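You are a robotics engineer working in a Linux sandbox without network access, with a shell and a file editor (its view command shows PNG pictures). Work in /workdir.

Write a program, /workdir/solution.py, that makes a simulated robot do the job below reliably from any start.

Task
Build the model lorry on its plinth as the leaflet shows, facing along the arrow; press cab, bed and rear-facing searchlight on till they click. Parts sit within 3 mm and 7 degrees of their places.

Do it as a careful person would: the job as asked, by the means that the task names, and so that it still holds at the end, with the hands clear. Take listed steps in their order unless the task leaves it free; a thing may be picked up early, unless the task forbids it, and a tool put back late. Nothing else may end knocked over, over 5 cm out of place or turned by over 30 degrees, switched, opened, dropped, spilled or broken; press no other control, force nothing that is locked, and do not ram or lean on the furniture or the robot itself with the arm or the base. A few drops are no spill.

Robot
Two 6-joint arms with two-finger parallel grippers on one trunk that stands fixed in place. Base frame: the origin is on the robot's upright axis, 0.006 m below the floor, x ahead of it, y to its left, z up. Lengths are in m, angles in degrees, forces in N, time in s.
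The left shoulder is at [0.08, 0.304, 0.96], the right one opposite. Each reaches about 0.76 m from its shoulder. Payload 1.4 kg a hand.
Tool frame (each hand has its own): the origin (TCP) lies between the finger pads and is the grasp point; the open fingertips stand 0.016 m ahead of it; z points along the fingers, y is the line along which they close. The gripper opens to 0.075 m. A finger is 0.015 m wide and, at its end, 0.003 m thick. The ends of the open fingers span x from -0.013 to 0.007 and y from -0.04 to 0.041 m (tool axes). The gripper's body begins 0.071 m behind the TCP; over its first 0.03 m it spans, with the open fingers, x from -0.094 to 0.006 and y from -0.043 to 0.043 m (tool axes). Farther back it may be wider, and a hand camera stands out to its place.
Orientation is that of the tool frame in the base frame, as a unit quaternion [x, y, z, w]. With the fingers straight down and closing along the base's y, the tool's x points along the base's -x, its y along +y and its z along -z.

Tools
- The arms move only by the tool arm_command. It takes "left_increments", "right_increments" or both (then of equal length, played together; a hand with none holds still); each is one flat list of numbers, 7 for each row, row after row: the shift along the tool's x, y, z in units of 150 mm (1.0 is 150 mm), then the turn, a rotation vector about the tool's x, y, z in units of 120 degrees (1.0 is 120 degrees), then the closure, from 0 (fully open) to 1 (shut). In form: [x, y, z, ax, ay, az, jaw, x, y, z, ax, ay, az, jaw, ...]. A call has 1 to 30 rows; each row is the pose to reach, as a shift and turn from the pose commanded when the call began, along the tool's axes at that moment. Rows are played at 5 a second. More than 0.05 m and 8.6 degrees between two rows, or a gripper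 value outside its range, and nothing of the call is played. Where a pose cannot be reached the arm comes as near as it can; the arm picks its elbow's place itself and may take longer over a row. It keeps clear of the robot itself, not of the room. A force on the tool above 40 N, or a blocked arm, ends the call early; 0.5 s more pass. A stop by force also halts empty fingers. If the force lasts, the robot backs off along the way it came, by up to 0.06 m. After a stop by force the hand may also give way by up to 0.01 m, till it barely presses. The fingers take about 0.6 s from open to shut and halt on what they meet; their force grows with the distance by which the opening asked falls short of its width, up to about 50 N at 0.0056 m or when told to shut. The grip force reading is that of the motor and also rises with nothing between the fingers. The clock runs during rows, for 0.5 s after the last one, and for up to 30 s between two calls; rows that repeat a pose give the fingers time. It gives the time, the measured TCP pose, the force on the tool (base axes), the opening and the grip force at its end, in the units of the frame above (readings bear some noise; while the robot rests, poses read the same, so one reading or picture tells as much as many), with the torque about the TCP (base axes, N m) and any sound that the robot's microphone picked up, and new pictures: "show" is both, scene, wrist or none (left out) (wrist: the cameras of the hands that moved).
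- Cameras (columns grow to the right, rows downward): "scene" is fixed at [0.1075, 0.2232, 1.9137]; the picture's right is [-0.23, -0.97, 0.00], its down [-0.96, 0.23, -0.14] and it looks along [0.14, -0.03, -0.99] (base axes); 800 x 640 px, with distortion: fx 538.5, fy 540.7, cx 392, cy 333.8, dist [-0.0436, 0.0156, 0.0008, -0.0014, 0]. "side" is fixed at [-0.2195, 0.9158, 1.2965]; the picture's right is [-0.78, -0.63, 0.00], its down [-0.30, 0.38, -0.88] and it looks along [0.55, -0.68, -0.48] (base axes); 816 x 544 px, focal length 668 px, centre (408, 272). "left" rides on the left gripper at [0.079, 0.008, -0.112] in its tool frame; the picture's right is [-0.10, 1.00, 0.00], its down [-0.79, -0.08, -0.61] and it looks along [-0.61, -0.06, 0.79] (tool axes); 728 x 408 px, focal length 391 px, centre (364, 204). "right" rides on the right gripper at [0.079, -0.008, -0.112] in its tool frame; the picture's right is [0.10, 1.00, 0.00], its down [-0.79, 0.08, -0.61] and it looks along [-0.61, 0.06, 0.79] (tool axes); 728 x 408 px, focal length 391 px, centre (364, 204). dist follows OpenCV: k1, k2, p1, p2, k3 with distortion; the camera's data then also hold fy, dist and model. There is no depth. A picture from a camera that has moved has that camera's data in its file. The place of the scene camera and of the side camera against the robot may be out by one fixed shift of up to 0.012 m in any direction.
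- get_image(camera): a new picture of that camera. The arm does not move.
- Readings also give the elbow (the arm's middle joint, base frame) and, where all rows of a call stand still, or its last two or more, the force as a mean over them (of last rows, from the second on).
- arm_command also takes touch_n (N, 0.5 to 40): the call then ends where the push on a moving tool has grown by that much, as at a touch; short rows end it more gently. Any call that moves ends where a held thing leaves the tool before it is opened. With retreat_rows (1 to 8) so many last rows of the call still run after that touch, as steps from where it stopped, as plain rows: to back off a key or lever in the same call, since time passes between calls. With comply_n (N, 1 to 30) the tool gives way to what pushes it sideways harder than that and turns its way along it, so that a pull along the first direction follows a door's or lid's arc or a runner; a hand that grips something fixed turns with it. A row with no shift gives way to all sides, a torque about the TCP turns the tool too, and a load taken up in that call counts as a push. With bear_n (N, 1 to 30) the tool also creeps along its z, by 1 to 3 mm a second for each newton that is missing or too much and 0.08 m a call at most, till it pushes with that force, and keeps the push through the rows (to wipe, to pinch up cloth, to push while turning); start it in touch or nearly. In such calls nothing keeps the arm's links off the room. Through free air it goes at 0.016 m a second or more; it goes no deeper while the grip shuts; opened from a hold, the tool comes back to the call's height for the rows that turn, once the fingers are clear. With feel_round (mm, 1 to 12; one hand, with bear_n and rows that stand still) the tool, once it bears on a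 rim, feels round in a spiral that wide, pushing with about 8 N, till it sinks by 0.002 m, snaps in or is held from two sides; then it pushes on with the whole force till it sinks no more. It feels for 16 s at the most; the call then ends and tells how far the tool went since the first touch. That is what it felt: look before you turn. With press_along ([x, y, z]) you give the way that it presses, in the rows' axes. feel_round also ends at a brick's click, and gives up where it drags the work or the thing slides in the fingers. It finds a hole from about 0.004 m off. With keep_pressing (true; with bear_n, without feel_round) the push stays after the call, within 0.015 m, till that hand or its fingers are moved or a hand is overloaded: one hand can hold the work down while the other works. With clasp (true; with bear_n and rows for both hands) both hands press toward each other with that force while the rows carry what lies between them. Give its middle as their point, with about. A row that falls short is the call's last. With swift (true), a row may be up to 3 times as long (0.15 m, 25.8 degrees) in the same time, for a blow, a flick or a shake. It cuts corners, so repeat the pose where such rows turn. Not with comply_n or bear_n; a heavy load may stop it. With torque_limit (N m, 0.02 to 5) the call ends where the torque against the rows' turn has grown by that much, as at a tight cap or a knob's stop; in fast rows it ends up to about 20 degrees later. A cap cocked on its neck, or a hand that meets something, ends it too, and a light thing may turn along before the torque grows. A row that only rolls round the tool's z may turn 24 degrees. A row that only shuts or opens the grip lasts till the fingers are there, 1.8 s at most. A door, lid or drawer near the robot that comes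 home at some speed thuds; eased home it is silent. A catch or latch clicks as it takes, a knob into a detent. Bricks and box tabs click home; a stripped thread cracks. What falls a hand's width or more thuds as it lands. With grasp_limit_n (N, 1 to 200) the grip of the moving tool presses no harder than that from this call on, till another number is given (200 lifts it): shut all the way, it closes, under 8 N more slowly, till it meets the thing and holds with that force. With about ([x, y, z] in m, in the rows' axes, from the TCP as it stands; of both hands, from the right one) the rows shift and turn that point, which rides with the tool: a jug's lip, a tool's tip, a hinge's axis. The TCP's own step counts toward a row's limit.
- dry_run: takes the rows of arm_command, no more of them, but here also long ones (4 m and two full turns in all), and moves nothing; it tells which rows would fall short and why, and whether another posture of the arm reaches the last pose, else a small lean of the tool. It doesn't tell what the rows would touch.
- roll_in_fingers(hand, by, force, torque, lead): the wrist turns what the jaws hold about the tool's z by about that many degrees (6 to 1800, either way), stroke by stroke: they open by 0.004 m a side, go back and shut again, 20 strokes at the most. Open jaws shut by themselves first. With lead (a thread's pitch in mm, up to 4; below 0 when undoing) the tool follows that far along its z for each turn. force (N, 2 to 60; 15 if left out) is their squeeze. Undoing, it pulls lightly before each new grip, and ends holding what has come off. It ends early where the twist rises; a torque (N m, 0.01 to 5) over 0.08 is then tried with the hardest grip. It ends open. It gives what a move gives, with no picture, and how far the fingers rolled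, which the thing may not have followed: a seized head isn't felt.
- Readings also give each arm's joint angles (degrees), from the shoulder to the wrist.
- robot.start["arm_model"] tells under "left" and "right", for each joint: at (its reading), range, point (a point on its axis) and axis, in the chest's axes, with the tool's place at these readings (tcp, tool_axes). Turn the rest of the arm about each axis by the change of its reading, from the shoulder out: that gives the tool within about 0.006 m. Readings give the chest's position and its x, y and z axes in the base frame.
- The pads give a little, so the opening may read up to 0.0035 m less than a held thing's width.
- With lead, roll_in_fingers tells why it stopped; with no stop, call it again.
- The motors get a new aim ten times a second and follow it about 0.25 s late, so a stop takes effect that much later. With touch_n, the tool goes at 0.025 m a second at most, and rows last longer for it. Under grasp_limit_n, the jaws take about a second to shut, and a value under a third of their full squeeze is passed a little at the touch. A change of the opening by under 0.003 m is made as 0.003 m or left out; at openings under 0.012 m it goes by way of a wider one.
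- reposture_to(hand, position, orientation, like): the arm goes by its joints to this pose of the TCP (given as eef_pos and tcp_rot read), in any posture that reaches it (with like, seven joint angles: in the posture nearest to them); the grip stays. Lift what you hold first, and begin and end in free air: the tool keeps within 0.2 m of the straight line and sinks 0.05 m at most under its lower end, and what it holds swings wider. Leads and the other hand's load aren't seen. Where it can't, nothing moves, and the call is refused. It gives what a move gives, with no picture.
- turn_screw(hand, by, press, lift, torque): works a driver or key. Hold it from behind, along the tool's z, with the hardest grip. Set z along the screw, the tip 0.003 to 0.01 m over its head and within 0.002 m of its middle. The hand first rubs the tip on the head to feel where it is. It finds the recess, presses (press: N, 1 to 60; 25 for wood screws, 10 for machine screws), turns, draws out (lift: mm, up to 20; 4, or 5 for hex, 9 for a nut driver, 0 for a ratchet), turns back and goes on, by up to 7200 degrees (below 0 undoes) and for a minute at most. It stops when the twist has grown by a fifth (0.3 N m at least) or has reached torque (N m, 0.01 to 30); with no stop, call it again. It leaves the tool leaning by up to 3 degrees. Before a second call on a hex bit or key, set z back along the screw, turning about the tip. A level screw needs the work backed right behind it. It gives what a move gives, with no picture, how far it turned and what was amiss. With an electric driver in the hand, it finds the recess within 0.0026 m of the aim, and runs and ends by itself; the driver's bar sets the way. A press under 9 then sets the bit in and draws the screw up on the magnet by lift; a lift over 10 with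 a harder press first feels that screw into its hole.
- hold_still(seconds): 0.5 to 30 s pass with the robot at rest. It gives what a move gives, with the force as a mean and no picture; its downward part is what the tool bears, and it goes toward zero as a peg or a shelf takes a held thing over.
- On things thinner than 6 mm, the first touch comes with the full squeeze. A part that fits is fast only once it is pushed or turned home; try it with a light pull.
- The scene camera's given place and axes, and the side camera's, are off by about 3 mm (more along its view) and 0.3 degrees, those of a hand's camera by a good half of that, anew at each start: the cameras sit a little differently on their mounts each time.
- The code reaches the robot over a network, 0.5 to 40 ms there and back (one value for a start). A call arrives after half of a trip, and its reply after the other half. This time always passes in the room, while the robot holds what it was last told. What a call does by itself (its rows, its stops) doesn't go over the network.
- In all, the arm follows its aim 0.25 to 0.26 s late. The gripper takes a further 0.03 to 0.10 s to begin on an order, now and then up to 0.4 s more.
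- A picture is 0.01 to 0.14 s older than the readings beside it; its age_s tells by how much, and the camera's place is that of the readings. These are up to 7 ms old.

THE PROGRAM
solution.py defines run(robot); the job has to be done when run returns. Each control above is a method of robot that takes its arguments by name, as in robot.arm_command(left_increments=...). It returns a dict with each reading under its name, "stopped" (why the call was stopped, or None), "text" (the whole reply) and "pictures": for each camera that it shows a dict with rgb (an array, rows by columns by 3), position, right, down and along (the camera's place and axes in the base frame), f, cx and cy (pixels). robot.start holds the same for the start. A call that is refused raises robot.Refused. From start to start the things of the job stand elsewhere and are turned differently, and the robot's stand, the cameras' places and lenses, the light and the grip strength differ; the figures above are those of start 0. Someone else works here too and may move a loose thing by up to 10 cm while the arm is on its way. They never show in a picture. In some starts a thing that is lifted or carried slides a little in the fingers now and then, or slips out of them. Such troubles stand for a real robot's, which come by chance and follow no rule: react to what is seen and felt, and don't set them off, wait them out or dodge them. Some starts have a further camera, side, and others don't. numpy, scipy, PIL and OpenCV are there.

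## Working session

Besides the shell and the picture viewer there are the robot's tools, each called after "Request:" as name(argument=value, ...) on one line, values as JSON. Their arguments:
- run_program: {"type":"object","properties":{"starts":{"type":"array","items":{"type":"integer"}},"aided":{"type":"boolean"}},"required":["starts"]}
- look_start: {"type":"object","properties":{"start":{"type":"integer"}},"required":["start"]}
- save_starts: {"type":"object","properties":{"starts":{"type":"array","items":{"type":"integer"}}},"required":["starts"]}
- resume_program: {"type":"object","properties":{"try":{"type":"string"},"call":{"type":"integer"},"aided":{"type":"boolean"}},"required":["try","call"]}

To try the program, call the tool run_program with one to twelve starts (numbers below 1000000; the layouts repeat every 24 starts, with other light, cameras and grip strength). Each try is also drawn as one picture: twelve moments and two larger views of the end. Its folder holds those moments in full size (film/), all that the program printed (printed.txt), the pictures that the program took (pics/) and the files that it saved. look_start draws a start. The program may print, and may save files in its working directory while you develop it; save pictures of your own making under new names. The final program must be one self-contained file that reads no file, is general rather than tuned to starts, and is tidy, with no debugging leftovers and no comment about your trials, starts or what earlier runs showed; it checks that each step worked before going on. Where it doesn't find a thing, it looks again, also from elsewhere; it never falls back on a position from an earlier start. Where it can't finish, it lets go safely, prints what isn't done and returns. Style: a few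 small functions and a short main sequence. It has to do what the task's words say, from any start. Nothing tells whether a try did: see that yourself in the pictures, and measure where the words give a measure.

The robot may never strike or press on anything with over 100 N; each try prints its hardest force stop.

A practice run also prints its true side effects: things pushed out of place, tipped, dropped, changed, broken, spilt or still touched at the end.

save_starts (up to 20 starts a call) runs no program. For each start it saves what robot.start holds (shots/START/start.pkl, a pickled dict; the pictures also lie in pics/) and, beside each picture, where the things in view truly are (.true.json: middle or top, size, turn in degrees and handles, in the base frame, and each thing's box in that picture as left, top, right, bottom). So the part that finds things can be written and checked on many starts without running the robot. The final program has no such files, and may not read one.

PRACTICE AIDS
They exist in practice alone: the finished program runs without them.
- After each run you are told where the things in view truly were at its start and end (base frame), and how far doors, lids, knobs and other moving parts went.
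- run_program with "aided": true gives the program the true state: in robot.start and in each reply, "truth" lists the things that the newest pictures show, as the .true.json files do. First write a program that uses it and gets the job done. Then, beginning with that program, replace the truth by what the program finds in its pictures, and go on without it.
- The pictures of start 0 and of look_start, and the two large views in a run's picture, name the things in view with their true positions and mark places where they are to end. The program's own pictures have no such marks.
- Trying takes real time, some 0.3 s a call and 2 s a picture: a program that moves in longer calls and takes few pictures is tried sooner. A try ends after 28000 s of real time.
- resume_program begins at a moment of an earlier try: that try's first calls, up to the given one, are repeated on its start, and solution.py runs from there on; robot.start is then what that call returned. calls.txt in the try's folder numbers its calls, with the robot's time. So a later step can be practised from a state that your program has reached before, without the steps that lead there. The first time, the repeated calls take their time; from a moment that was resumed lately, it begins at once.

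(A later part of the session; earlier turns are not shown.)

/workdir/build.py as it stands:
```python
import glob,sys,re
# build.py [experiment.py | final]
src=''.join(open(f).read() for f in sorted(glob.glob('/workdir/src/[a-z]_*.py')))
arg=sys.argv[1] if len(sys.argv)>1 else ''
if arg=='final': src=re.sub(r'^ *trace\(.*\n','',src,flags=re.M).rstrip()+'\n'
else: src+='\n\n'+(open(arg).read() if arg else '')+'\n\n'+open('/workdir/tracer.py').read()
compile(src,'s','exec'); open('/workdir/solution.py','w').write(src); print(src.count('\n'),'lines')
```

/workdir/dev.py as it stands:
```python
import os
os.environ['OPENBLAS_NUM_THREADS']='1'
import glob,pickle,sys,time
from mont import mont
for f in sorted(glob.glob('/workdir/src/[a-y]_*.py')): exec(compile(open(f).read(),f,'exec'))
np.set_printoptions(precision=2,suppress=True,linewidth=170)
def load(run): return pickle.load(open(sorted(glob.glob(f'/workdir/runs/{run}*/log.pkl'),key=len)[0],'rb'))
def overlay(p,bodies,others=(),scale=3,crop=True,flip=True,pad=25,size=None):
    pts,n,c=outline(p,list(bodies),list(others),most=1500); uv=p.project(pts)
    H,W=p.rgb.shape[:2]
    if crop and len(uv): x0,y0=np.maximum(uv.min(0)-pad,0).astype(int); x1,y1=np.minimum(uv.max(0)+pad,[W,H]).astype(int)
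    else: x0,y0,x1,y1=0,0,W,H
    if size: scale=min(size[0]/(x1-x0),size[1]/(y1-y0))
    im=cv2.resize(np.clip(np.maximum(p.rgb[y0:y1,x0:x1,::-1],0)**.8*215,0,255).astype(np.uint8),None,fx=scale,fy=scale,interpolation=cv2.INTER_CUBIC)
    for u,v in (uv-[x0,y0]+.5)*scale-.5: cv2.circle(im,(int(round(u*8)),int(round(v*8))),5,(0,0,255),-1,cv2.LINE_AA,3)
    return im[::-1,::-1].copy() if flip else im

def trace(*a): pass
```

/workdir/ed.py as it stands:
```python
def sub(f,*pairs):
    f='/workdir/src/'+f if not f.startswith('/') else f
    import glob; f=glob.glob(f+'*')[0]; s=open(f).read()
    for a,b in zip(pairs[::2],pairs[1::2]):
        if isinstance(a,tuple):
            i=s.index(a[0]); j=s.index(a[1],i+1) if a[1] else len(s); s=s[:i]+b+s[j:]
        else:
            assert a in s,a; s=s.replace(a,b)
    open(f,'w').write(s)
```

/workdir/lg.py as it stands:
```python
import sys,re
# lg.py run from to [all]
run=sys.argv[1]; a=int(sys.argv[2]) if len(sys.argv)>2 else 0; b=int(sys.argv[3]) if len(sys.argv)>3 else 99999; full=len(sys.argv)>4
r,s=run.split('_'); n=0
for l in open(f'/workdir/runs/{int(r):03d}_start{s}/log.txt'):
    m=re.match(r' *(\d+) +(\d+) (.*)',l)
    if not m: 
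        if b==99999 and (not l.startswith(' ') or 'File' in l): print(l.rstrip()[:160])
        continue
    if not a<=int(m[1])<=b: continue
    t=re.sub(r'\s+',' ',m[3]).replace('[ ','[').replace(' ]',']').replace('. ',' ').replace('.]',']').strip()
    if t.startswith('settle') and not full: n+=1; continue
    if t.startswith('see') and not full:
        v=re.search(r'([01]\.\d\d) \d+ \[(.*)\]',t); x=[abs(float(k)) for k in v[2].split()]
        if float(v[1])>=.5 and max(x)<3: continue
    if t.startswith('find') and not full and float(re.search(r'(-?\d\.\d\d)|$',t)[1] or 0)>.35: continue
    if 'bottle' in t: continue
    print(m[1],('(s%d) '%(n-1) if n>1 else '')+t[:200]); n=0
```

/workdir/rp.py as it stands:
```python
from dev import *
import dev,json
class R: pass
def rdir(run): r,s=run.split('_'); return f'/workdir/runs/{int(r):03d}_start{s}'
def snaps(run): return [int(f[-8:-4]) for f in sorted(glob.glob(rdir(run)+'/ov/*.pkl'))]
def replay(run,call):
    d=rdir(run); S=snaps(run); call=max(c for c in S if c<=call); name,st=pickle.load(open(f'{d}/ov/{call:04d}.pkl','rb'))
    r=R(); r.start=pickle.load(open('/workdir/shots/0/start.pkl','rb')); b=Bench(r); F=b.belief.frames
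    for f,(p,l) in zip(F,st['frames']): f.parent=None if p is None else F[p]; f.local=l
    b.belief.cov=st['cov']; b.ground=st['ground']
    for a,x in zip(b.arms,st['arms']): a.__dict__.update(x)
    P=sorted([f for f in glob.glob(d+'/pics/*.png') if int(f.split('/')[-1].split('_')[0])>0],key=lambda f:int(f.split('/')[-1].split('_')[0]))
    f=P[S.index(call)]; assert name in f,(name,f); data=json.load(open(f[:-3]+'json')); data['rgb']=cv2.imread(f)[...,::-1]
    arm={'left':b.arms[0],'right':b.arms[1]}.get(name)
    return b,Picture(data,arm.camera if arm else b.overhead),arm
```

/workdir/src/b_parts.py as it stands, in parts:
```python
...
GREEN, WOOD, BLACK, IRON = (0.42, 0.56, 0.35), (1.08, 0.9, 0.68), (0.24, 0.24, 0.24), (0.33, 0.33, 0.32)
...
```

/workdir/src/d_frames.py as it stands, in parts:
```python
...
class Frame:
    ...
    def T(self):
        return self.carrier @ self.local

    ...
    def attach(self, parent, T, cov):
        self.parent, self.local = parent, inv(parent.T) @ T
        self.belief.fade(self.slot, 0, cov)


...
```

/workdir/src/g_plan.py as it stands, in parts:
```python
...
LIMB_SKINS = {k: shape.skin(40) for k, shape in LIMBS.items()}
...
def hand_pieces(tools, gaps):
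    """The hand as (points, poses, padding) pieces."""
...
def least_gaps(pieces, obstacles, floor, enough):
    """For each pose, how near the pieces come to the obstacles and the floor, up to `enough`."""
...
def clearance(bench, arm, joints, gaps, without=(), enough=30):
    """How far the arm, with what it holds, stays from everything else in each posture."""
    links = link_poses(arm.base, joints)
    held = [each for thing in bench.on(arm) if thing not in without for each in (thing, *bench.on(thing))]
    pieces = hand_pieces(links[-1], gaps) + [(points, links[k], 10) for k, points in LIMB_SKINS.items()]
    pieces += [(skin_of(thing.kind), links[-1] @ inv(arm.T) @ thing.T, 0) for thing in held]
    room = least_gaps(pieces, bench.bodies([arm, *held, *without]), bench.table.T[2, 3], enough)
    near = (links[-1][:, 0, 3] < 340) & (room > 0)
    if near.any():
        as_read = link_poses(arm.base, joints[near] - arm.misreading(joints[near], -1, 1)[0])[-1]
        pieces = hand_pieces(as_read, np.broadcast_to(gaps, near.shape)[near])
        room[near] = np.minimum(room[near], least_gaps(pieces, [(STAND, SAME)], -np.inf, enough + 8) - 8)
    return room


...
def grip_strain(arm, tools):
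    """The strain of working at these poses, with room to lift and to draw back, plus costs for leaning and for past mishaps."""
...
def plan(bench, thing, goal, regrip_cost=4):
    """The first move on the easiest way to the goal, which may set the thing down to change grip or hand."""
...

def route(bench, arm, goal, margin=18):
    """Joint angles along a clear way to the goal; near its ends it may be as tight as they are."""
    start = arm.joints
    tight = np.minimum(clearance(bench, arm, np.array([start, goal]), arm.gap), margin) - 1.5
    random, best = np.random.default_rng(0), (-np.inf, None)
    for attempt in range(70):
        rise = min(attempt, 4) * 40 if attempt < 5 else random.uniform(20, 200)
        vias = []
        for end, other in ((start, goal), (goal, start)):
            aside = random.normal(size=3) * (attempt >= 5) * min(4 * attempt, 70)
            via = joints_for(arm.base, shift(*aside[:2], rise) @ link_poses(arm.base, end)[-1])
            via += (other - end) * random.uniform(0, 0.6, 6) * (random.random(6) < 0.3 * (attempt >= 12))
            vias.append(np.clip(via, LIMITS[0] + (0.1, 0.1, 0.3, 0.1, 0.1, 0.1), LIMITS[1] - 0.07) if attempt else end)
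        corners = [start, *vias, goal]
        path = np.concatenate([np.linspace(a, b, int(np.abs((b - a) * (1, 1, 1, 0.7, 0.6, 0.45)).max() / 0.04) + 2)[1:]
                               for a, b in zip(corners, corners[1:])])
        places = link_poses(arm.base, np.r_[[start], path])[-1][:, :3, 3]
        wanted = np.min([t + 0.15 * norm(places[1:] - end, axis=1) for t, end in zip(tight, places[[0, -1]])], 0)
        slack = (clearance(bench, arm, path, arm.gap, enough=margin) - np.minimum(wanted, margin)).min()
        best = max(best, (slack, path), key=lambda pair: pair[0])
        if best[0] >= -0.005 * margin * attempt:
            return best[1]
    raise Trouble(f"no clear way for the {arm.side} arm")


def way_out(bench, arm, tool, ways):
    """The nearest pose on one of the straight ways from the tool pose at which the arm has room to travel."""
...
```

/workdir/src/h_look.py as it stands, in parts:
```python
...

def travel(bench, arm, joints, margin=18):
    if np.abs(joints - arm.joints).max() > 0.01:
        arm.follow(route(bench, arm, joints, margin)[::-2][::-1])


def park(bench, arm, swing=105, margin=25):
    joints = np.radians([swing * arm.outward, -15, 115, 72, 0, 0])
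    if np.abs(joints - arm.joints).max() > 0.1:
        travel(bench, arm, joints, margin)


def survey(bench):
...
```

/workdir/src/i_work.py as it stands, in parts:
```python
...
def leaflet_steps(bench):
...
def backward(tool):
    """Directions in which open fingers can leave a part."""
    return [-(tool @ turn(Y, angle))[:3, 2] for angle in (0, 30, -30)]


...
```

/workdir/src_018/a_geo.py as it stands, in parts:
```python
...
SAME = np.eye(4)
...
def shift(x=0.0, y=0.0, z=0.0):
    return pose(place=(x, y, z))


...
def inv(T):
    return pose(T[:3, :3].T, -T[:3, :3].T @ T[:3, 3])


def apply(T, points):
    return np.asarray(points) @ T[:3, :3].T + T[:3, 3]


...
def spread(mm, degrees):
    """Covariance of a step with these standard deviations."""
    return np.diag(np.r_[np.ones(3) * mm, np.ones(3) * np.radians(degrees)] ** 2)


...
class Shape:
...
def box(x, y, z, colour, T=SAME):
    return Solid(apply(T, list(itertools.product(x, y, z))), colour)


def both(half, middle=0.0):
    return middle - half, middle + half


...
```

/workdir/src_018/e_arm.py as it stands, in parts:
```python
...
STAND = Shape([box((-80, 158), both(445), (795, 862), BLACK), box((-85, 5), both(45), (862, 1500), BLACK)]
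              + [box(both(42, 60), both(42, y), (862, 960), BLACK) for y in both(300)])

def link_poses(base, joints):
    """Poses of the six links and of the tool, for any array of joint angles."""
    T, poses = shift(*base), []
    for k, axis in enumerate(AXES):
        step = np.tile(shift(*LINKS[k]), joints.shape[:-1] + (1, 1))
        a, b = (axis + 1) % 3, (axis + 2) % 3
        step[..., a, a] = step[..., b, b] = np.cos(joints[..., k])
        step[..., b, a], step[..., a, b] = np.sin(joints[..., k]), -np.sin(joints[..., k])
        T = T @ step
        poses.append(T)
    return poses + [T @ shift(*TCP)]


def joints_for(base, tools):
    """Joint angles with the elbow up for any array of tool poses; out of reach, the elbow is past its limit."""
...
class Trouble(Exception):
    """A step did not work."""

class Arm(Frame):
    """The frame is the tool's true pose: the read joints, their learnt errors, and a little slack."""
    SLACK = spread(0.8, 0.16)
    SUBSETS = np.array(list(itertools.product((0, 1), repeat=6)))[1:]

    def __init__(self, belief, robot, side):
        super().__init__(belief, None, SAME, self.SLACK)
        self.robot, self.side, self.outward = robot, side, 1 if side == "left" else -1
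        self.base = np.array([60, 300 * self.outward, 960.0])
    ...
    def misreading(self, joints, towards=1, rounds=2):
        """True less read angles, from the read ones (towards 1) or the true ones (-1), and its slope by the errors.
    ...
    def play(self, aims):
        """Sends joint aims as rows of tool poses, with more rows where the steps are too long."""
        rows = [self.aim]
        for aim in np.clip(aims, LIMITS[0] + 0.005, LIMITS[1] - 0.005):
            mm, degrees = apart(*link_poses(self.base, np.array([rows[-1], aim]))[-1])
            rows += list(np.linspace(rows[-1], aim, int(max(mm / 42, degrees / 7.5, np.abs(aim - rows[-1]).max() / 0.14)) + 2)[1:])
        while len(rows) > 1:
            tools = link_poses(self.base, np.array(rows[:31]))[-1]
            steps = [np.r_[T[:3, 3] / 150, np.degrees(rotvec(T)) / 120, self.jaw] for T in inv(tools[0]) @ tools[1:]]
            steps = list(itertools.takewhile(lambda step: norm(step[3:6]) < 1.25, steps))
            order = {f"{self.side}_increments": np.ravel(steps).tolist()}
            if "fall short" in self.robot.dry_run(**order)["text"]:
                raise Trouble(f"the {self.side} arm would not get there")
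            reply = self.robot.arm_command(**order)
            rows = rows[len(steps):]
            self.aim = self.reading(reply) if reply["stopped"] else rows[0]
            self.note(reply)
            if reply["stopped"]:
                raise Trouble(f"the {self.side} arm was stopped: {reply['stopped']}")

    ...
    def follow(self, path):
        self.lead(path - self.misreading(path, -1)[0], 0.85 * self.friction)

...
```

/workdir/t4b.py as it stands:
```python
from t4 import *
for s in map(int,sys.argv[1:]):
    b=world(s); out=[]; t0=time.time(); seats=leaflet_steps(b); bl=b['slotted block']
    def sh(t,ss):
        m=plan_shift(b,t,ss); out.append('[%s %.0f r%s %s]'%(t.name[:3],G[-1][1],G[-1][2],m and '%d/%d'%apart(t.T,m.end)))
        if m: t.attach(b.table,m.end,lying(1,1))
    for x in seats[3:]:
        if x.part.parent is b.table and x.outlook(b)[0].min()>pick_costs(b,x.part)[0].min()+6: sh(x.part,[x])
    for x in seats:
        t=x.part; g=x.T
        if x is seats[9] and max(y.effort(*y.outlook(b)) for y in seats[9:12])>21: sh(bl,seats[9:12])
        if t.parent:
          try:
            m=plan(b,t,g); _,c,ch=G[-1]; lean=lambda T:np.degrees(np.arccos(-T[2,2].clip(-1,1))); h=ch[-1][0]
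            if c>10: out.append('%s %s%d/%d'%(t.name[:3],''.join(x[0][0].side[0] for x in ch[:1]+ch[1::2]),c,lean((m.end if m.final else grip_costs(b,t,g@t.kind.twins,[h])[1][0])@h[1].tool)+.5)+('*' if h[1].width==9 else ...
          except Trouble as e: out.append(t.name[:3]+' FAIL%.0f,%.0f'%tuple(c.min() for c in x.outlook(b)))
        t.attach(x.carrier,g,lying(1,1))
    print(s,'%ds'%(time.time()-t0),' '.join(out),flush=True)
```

```bash
cd /workdir && python3 - <<'E'
from ed import sub
sub('i_','''    part.attach(bench.table, part.T, spread(1, 2))
''','''    part.attach(bench.table, part.T, spread(1, 2))
    part.astray = False
''')
E
cat > t17.py <<'E'
from rp import *
def show(a,q,gap):
    r=q-a.misreading(q,-1,1)[0]; L=link_poses(a.base,r[None])
    P=hand_pieces(L[-1],np.array([gap]))+[(p,L[k],0) for k,p in LIMB_SKINS.items()]
    print(L[-1][0,:3,3].round(),L[-1][0,:3,0].round(2),np.degrees(r).round(),[round(least_gaps([p],[(STAND,SAME)],-np.inf,99)[0]) for p in P])
b,p,a=replay('18_6',173); s=leaflet_steps(b)[3]; m=plan(b,s.part,s.T); tool=m.start@m.grip.tool
show(m.arm,joints_for(m.arm.base,tool),63)
q=joints_for(m.arm.base,way_out(b,m.arm,tool,backward(tool))); 
for x in route(b,m.arm,q)[::-2][::-1][-22::2]: show(m.arm,x,63)
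b,p,a=replay('18_15',543); print(); show(a,a.joints,42); s=leaflet_steps(b)[8]
end=min(s.part.kind.twins,key=lambda tw:grip_strain(a,(s.T@tw@inv(s.part.local))[None])[0])
q=joints_for(a.base,shift(0,0,45)@s.T@end@inv(s.part.local))
for x in route(b,a,q)[::-2][::-1][:16]: show(a,x,42)
E
python3 t17.py
```

```text
[259. 349. 771.] [-0.07  0.98 -0.18] [ 10.   7. 151.  21.  10.  96.] [45, 67, 80, 69, 99, 99, 56, 41, 99, 99, 77]
[260. 313. 878.] [-0.03 -0.99 -0.15] [  9. -11. 137.  52.  -9. -79.] [90, 99, 99, 99, 66, 73, 99, 99, 99, 99, 99]
[256. 312. 907.] [-0.12 -0.98 -0.14] [  9. -14. 132.  60.  -8. -74.] [99, 99, 99, 99, 70, 92, 99, 99, 99, 99, 99]
[243. 311. 899.] [-0.45 -0.89 -0.1 ] [  9. -13. 134.  58.  -6. -54.] [90, 99, 99, 92, 57, 81, 99, 99, 99, 99, 99]
[231. 315. 892.] [-0.73 -0.68 -0.05] [  9. -12. 135.  56.  -4. -34.] [86, 99, 82, 58, 49, 73, 92, 99, 99, 99, 99]
[223. 322. 885.] [-0.92 -0.4  -0.02] [ 10. -11. 137.  54.  -2. -14.] [91, 99, 65, 40, 48, 67, 74, 85, 99, 99, 99]
[220. 332. 876.] [-1.   -0.06 -0.01] [ 10. -10. 138.  52.   0.   6.] [88, 99, 55, 31, 55, 65, 59, 69, 99, 99, 99]
[222. 341. 868.] [-0.96  0.28 -0.03] [ 10.  -9. 139.  49.   3.  27.] [77, 99, 52, 28, 67, 71, 48, 57, 99, 99, 99]
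[228. 350. 858.] [-0.8   0.59 -0.07] [ 11.  -9. 141.  47.   5.  47.] [66, 99, 77, 63, 84, 83, 42, 47, 99, 99, 99]
[239. 355. 849.] [-0.55  0.82 -0.11] [ 11.  -8. 142.  45.   7.  67.] [57, 99, 99, 82, 99, 99, 43, 42, 99, 99, 99]
[252. 355. 840.] [-0.24  0.96 -0.16] [ 11.  -7. 143.  43.   9.  87.] [54, 95, 99, 84, 99, 99, 49, 46, 99, 99, 99]
[260. 354. 815.] [-0.07  0.98 -0.17] [ 11.  -2. 147.  36.  10.  97.] [49, 80, 99, 83, 99, 99, 57, 44, 99, 99, 99]

[242. 120. 827.] [ 0.1  -0.99 -0.08] [ 69.  52.  65.  58.   1. -27.] [37, 64, 99, 91, 46, 36, 99, 95, 97, 97, 99]
[243. 121. 838.] [ 0.1  -0.99 -0.08] [ 69.  51.  63.  61.   1. -27.] [46, 74, 99, 99, 47, 42, 99, 98, 97, 97, 99]
[243. 121. 861.] [ 0.1  -0.99 -0.08] [ 69.  51.  59.  65.   1. -27.] [65, 93, 99, 99, 53, 54, 99, 99, 97, 97, 99]
[243. 120. 884.] [ 0.1  -0.99 -0.08] [ 69.  50.  55.  70.   1. -27.] [85, 99, 99, 99, 60, 68, 99, 99, 97, 97, 99]
[243. 118. 907.] [ 0.1  -0.99 -0.08] [ 69.  49.  51.  75.   1. -27.] [96, 99, 99, 99, 67, 85, 99, 99, 98, 98, 99]
[271.  97. 909.] [-0.03 -1.   -0.08] [ 64.  48.  53.  74.   1. -24.] [99, 99, 99, 99, 94, 99, 99, 99, 99, 99, 99]
[297.  75. 911.] [-0.17 -0.98 -0.08] [ 60.  46.  55.  74.   1. -20.] [99, 99, 99, 99, 99, 99, 99, 99, 99, 99, 99]
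[321.  52. 913.] [-0.3  -0.95 -0.08] [ 55.  45.  57.  73.   0. -17.] [99, 99, 99, 99, 99, 99, 99, 99, 99, 99, 99]
[343.  26. 915.] [-0.42 -0.9  -0.08] [ 51.  43.  59.  73.   0. -14.] [99, 99, 99, 99, 99, 99, 99, 99, 99, 99, 99]
[362.   0. 917.] [-0.54 -0.84 -0.08] [ 46.  42.  61.  72.   0. -11.] [99, 99, 99, 99, 99, 99, 99, 99, 99, 99, 99]
[380. -27. 919.] [-0.65 -0.76 -0.08] [42. 41. 63. 72.  0. -8.] [99, 99, 99, 99, 99, 99, 99, 99, 99, 99, 99]
[395. -55. 921.] [-0.74 -0.66 -0.08] [37. 39. 65. 71.  1. -5.] [99, 99, 99, 99, 99, 99, 99, 99, 99, 99, 99]
[407. -84. 923.] [-0.83 -0.56 -0.08] [32. 38. 67. 71.  1. -2.] [99, 99, 99, 99, 99, 99, 99, 99, 99, 99, 99]
[ 418. -113.  924.] [-0.89 -0.44 -0.08] [28. 37. 68. 71.  1.  1.] [99, 99, 99, 99, 99, 99, 99, 99, 99, 99, 99]
[ 426. -142.  926.] [-0.94 -0.32 -0.07] [23. 35. 70. 70.  1.  4.] [99, 99, 99, 99, 99, 99, 99, 99, 99, 99, 99]
[ 432. -172.  927.] [-0.98 -0.19 -0.07] [18. 34. 72. 70.  1.  8.] [99, 99, 99, 99, 99, 99, 99, 99, 99, 99, 99]
[ 435. -201.  929.] [-1.   -0.06 -0.07] [14. 33. 74. 70.  1. 11.] [99, 99, 99, 99, 99, 99, 99, 99, 99, 99, 99]
```

```bash
cd /workdir && python3 lg.py 18_15 530 560 | head -20; cat > t17.py <<'E'
from rp import *
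def show(a,q,gap):
    r=q-a.misreading(q,-1,1)[0]; L=link_poses(a.base,r[None])
    P=hand_pieces(L[-1],np.array([gap]))+[(p,L[k],0) for k,p in LIMB_SKINS.items()]
    print(L[-1][0,:3,3].round(),L[-1][0,:3,0].round(2),np.degrees(r).round(),apply(L[-1][0],(95,0,-124)).round(),min([round(least_gaps([p],[(STAND,SAME)],-np.inf,99)[0]) for p in P]))
b,p,a=replay('18_15',533); s=leaflet_steps(b)[8]; m=plan(b,s.part,s.T)
b,p,a=replay('18_15',543); print(); show(a,a.joints,42); s=leaflet_steps(b)[8]
q=joints_for(a.base,shift(0,0,45)@m.end@inv(s.part.local))
for x in route(b,a,q)[::-2][::-1][:16]: show(a,x,42)
E
python3 t17.py
```

```text
535 PLAN spare wheel 6.0 [('r', 42, 0)]
543 (s1) doubted
543 see r spare wheel 0.99 302 [-3.2 1 0.7 0.2 0.2 -0.2]
543 !! dry right hand would fall short: row 9, 10, 11, 12 (row 9: the arm would meet the robot's body; short by 0.005 m and 0.0 degrees; another posture of the arm reaches the last pose)
543 TROUBLE the right arm would not get there
549 PLAN spare wheel 6.1 [('r', 42, 0)]

[242. 120. 827.] [ 0.1  -0.99 -0.08] [ 69.  52.  65.  58.   1. -27.] [246.  15. 943.] 36
[242. 120. 827.] [ 0.1  -0.99 -0.08] [ 69.  52.  65.  58.   1. -27.] [246.  15. 943.] 36
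[264. 145. 816.] [ 0.17 -0.97 -0.16] [ 68.  54.  63.  52.   1. -31.] [270.  31. 922.] 41
[286. 170. 808.] [ 0.25 -0.94 -0.23] [ 67.  56.  62.  45.   1. -36.] [294.  47. 904.] 51
[309. 194. 803.] [ 0.32 -0.9  -0.29] [ 67.  58.  60.  38.   1. -41.] [318.  64. 890.] 63
[332. 216. 801.] [ 0.39 -0.86 -0.33] [ 66.  60.  59.  32.   1. -46.] [342.  81. 878.] 76
[355. 237. 802.] [ 0.47 -0.81 -0.35] [ 65.  62.  57.  25.   1. -50.] [367.  96. 869.] 89
[378. 255. 805.] [ 0.54 -0.76 -0.36] [ 64.  64.  56.  18.   1. -55.] [390. 111. 864.] 99
[400. 271. 811.] [ 0.61 -0.71 -0.35] [ 63.  67.  55.  12.   2. -60.] [413. 124. 862.] 99
[421. 284. 819.] [ 0.67 -0.67 -0.32] [ 62.  69.  53.   5.   2. -65.] [435. 134. 863.] 99
[442. 294. 829.] [ 0.72 -0.63 -0.28] [ 61.  71.  52.  -1.   2. -70.] [455. 143. 866.] 99
[460. 301. 841.] [ 0.76 -0.61 -0.23] [ 60.  73.  51.  -8.   2. -74.] [473. 149. 872.] 99
[477. 305. 854.] [ 0.79 -0.59 -0.16] [ 59.  75.  49. -15.   2. -79.] [489. 152. 879.] 99
[493. 306. 868.] [ 0.81 -0.57 -0.09] [ 58.  77.  48. -22.   2. -84.] [502. 152. 888.] 93
[506. 304. 883.] [ 0.82 -0.57 -0.01] [ 57.  79.  47. -28.   2. -89.] [513. 149. 898.] 87
[517. 299. 899.] [ 0.81 -0.58  0.07] [ 57.  81.  46. -35.   3. -94.] [521. 143. 909.] 82
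[525. 291. 914.] [ 0.78 -0.6   0.15] [ 56.  83.  44. -42.   3. -99.] [525. 135. 919.] 76
```

```bash
cd /workdir && cat > /tmp/e.py <<'E'
from ed import sub
sub('e_','''class Arm(Frame):''','''class Barred(Trouble):
    """The robot would not follow a way."""


class Arm(Frame):''','raise Trouble(f"the {self.side} arm would not get there")','raise Barred(f"the {self.side} arm would not get there")',
'''

def link_poses(''','''TRUNK = Shape(STAND.solids + [box((18, 130), both(50, y), (960, 1100), BLACK) for y in both(300)])


def link_poses('''.replace('TRUNK','\0TRUNK'))
s=open('/workdir/src/e_arm.py').read().replace('\0',''); open('/workdir/src/e_arm.py','w').write(s)
sub('g_','least_gaps(pieces, [(STAND, SAME)]','least_gaps(pieces, [(TRUNK, SAME)]',
'def route(bench, arm, goal, margin=18):','def route(bench, arm, goal, margin, first_attempt):',
'''np.random.default_rng(0), (-np.inf, None)
    for attempt in range(70):''','''np.random.default_rng(first_attempt), (-np.inf, None)
    for attempt in range(first_attempt, 70):''')
sub('h_',('def travel(','def park('),'''def travel(bench, arm, joints, margin=18):
    """Moves to a posture by a clear way, with a detour where the robot keeps farther from itself."""
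    if np.abs(joints - arm.joints).max() < 0.01:
        return None
    for first_attempt in (0, 6, 12, 18):
        with contextlib.suppress(Barred):
            return arm.follow(route(bench, arm, joints, margin, first_attempt)[::-2][::-1])
    raise Trouble(f"the {arm.side} arm would not get there")


''')
E
PYTHONPATH=. python3 /tmp/e.py; grep -n -B2 -A3 "^TRUNK" src/e_arm.py; cat t4.py | head -30; (python3 t4b.py 0 1 2 3 4 5 6 7 8 9 10 11 > /tmp/a.txt 2>&1 &  python3 t4b.py 12 13 14 15 16 17 18 19 20 21 22 23 > /tmp/b.txt 2>&1; wait; cat /tmp/a.txt /tmp/b.txt)
```

```text
22-STAND = Shape([box((-80, 158), both(445), (795, 862), BLACK), box((-85, 5), both(45), (862, 1500), BLACK)]
23-              + [box(both(42, 60), both(42, y), (862, 960), BLACK) for y in both(300)])
24:TRUNK = Shape(STAND.solids + [box((18, 130), both(50, y), (960, 1100), BLACK) for y in both(300)])
25-
26-
27-def link_poses(base, joints):
import dev
from dev import *
from lay import things
class R: pass
G=[]
dev.trace=lambda k,*a:G.append(a)
NM={'axle':'wheel axle','chassis':'lorry chassis','bed':'lorry bed','cab':'lorry cab','bonnet':'lorry bonnet','radiator':'model radiator'}
PL={5:(490,-90,78),13:(489,64,94),14:(437,245,85),22:(545,-45,85)}
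def world(s):
    r=R(); r.start=pickle.load(open(f'shots/{s}/start.pkl','rb')); b=Bench(r); p=Picture(r.start['pictures']['scene'],b.overhead); TT=things(s)
    bl=b['slotted block']
    for t,y in zip(b.things[-3:],(-36,0,36)): t.attach(bl,shift(0,y,22),lying(1,1))
    for t in b.things[:-3]:
        tr=[x for x in TT if x['name']==NM.get(t.name,t.name)]; z=b.table.T[2,3]
        if t.name=='plinth' and s in PL: t.attach(b.table,shift(*PL[s][:2],z)@turn(Z,PL[s][2])@t.kind.rests[0],lying(1,1))
        elif t.name in('plinth','leaflet','slotted block') or not tr: b.find(p,t,t.kind.rests[:1],least=.2)
        else: x=tr[0]; TT.remove(x); t.attach(b.table,shift(x['centre'][0]*1000,x['centre'][1]*1000,z)@turn(Z,x['yaw']+180)@t.kind.rests[0],lying(1,1))
    b.ground=ConvexHull(np.concatenate([apply(t.T,t.shape.hull.points) for t in b.things if t.parent])[:,:2]).equations
    return b
if __name__=='__main__':
  for s in map(int,sys.argv[1:]):
    b=world(s); P=b['plinth'].T; C=P@shift(0,0,39.7); B=C@shift(-58); out=[]; t0=time.time()
    seq=[(t,P@shift(x,0,21)) for t,x in zip(b.all('axle'),AXLES[::-1])]+[(b['chassis'],C),(b['bonnet'],C@shift(76)),(b['radiator'],C@shift(107.6)),(b['cab'],C@shift(28.35)),(b['bed'],B),(b['spare wheel'],B@shift(-18.7,0,23.7))]
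    seq+=[(t,B@shift(2.7,y,30.7)) for t,y in zip(b.all('side board'),(-40.2,40.2))]+[(b['tail board'],B@shift(-54.1,0,30.7)@turn(Z,90)),(b['searchlight'],B@shift(23.5,0,32.1))]
    for t,g in seq:
        if t.parent:
          try:
            m=plan(b,t,g); _,c,ch=G[-1]; lean=lambda T:np.degrees(np.arccos(-T[2,2].clip(-1,1))); h=ch[-1][0]
            out.append('%s %s%d/%d'%(t.name[:3],''.join(x[0][0].side[0] for x in ch[:1]+ch[1::2]),c,lean((m.end if m.final else grip_costs(b,t,g@t.kind.twins,[h])[1][0])@h[1].tool)+.5))
          except Trouble as e:
0 28s bon rl12/9 rad l10/37 [slo 39 r12 313/114]
1 9s rad ll14/1 cab r12/44
2 7s rad rl16/7 cab rr19/61 spa l10/28 tai r10/11
3 33s cab r10/68 bed rl10/7 [slo 42 r16 348/85] sea rl17/15
4 7s axl l15/42 cha lr17/23 bon r13/36 rad r10/45 cab rr17/60 spa r11/32
5 5s axl l10/20
6 26s rad rl15/1 [slo 42 r16 257/60]
7 8s cha lr17/45 bon r15/53 rad rl41/46* cab rr17/60 spa r10/25 sid r16/60 tai r10/31 sea r10/38
8 9s rad rl16/1 cab rr22/60 sea r12/83
9 7s bed rr13/14 spa l14/34 tai r12/21 sea rr18/44
10 35s cab rr16/60 [slo 41 r16 311/79] sea r10/75
11 9s [sea 25 r1 76/101] rad rl15/7
12 6s bon r15/48 cab rr16/60 spa l11/32 tai r15/1
13 6s cab rrr40/68 sea r10/68
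14 8s bon rl13/8 rad rl15/0 sid r12/50 sid r10/40 tai r12/40 sea rl17/0
15 8s cab rr17/61 sea rr30/46
16 6s rad r10/37 sea rr20/52
17 9s rad rl16/0 sea rr18/45
18 12s [spa 21 r1 306/85] rad rl18/8 sea rr18/52
19 5s axl l11/49 cha r11/52 sea r11/44
20 10s cha lr13/8 cab r11/53 sea rr18/38
21 6s cab rr16/60 sid r10/20 tai r19/31
22 7s rad rl19/23 cab r10/60 sid r11/40 sea rr18/45
23 5s tai r15/0
```

```bash
cd /workdir && python3 build.py && python3 -m pyflakes solution.py 2>/dev/null | head; rm -rf src_019; cp -r src src_019; df -h /workdir | tail -1
```

```text
2135 lines
/dev/vda        252G  8.1G   74G  10% /
```

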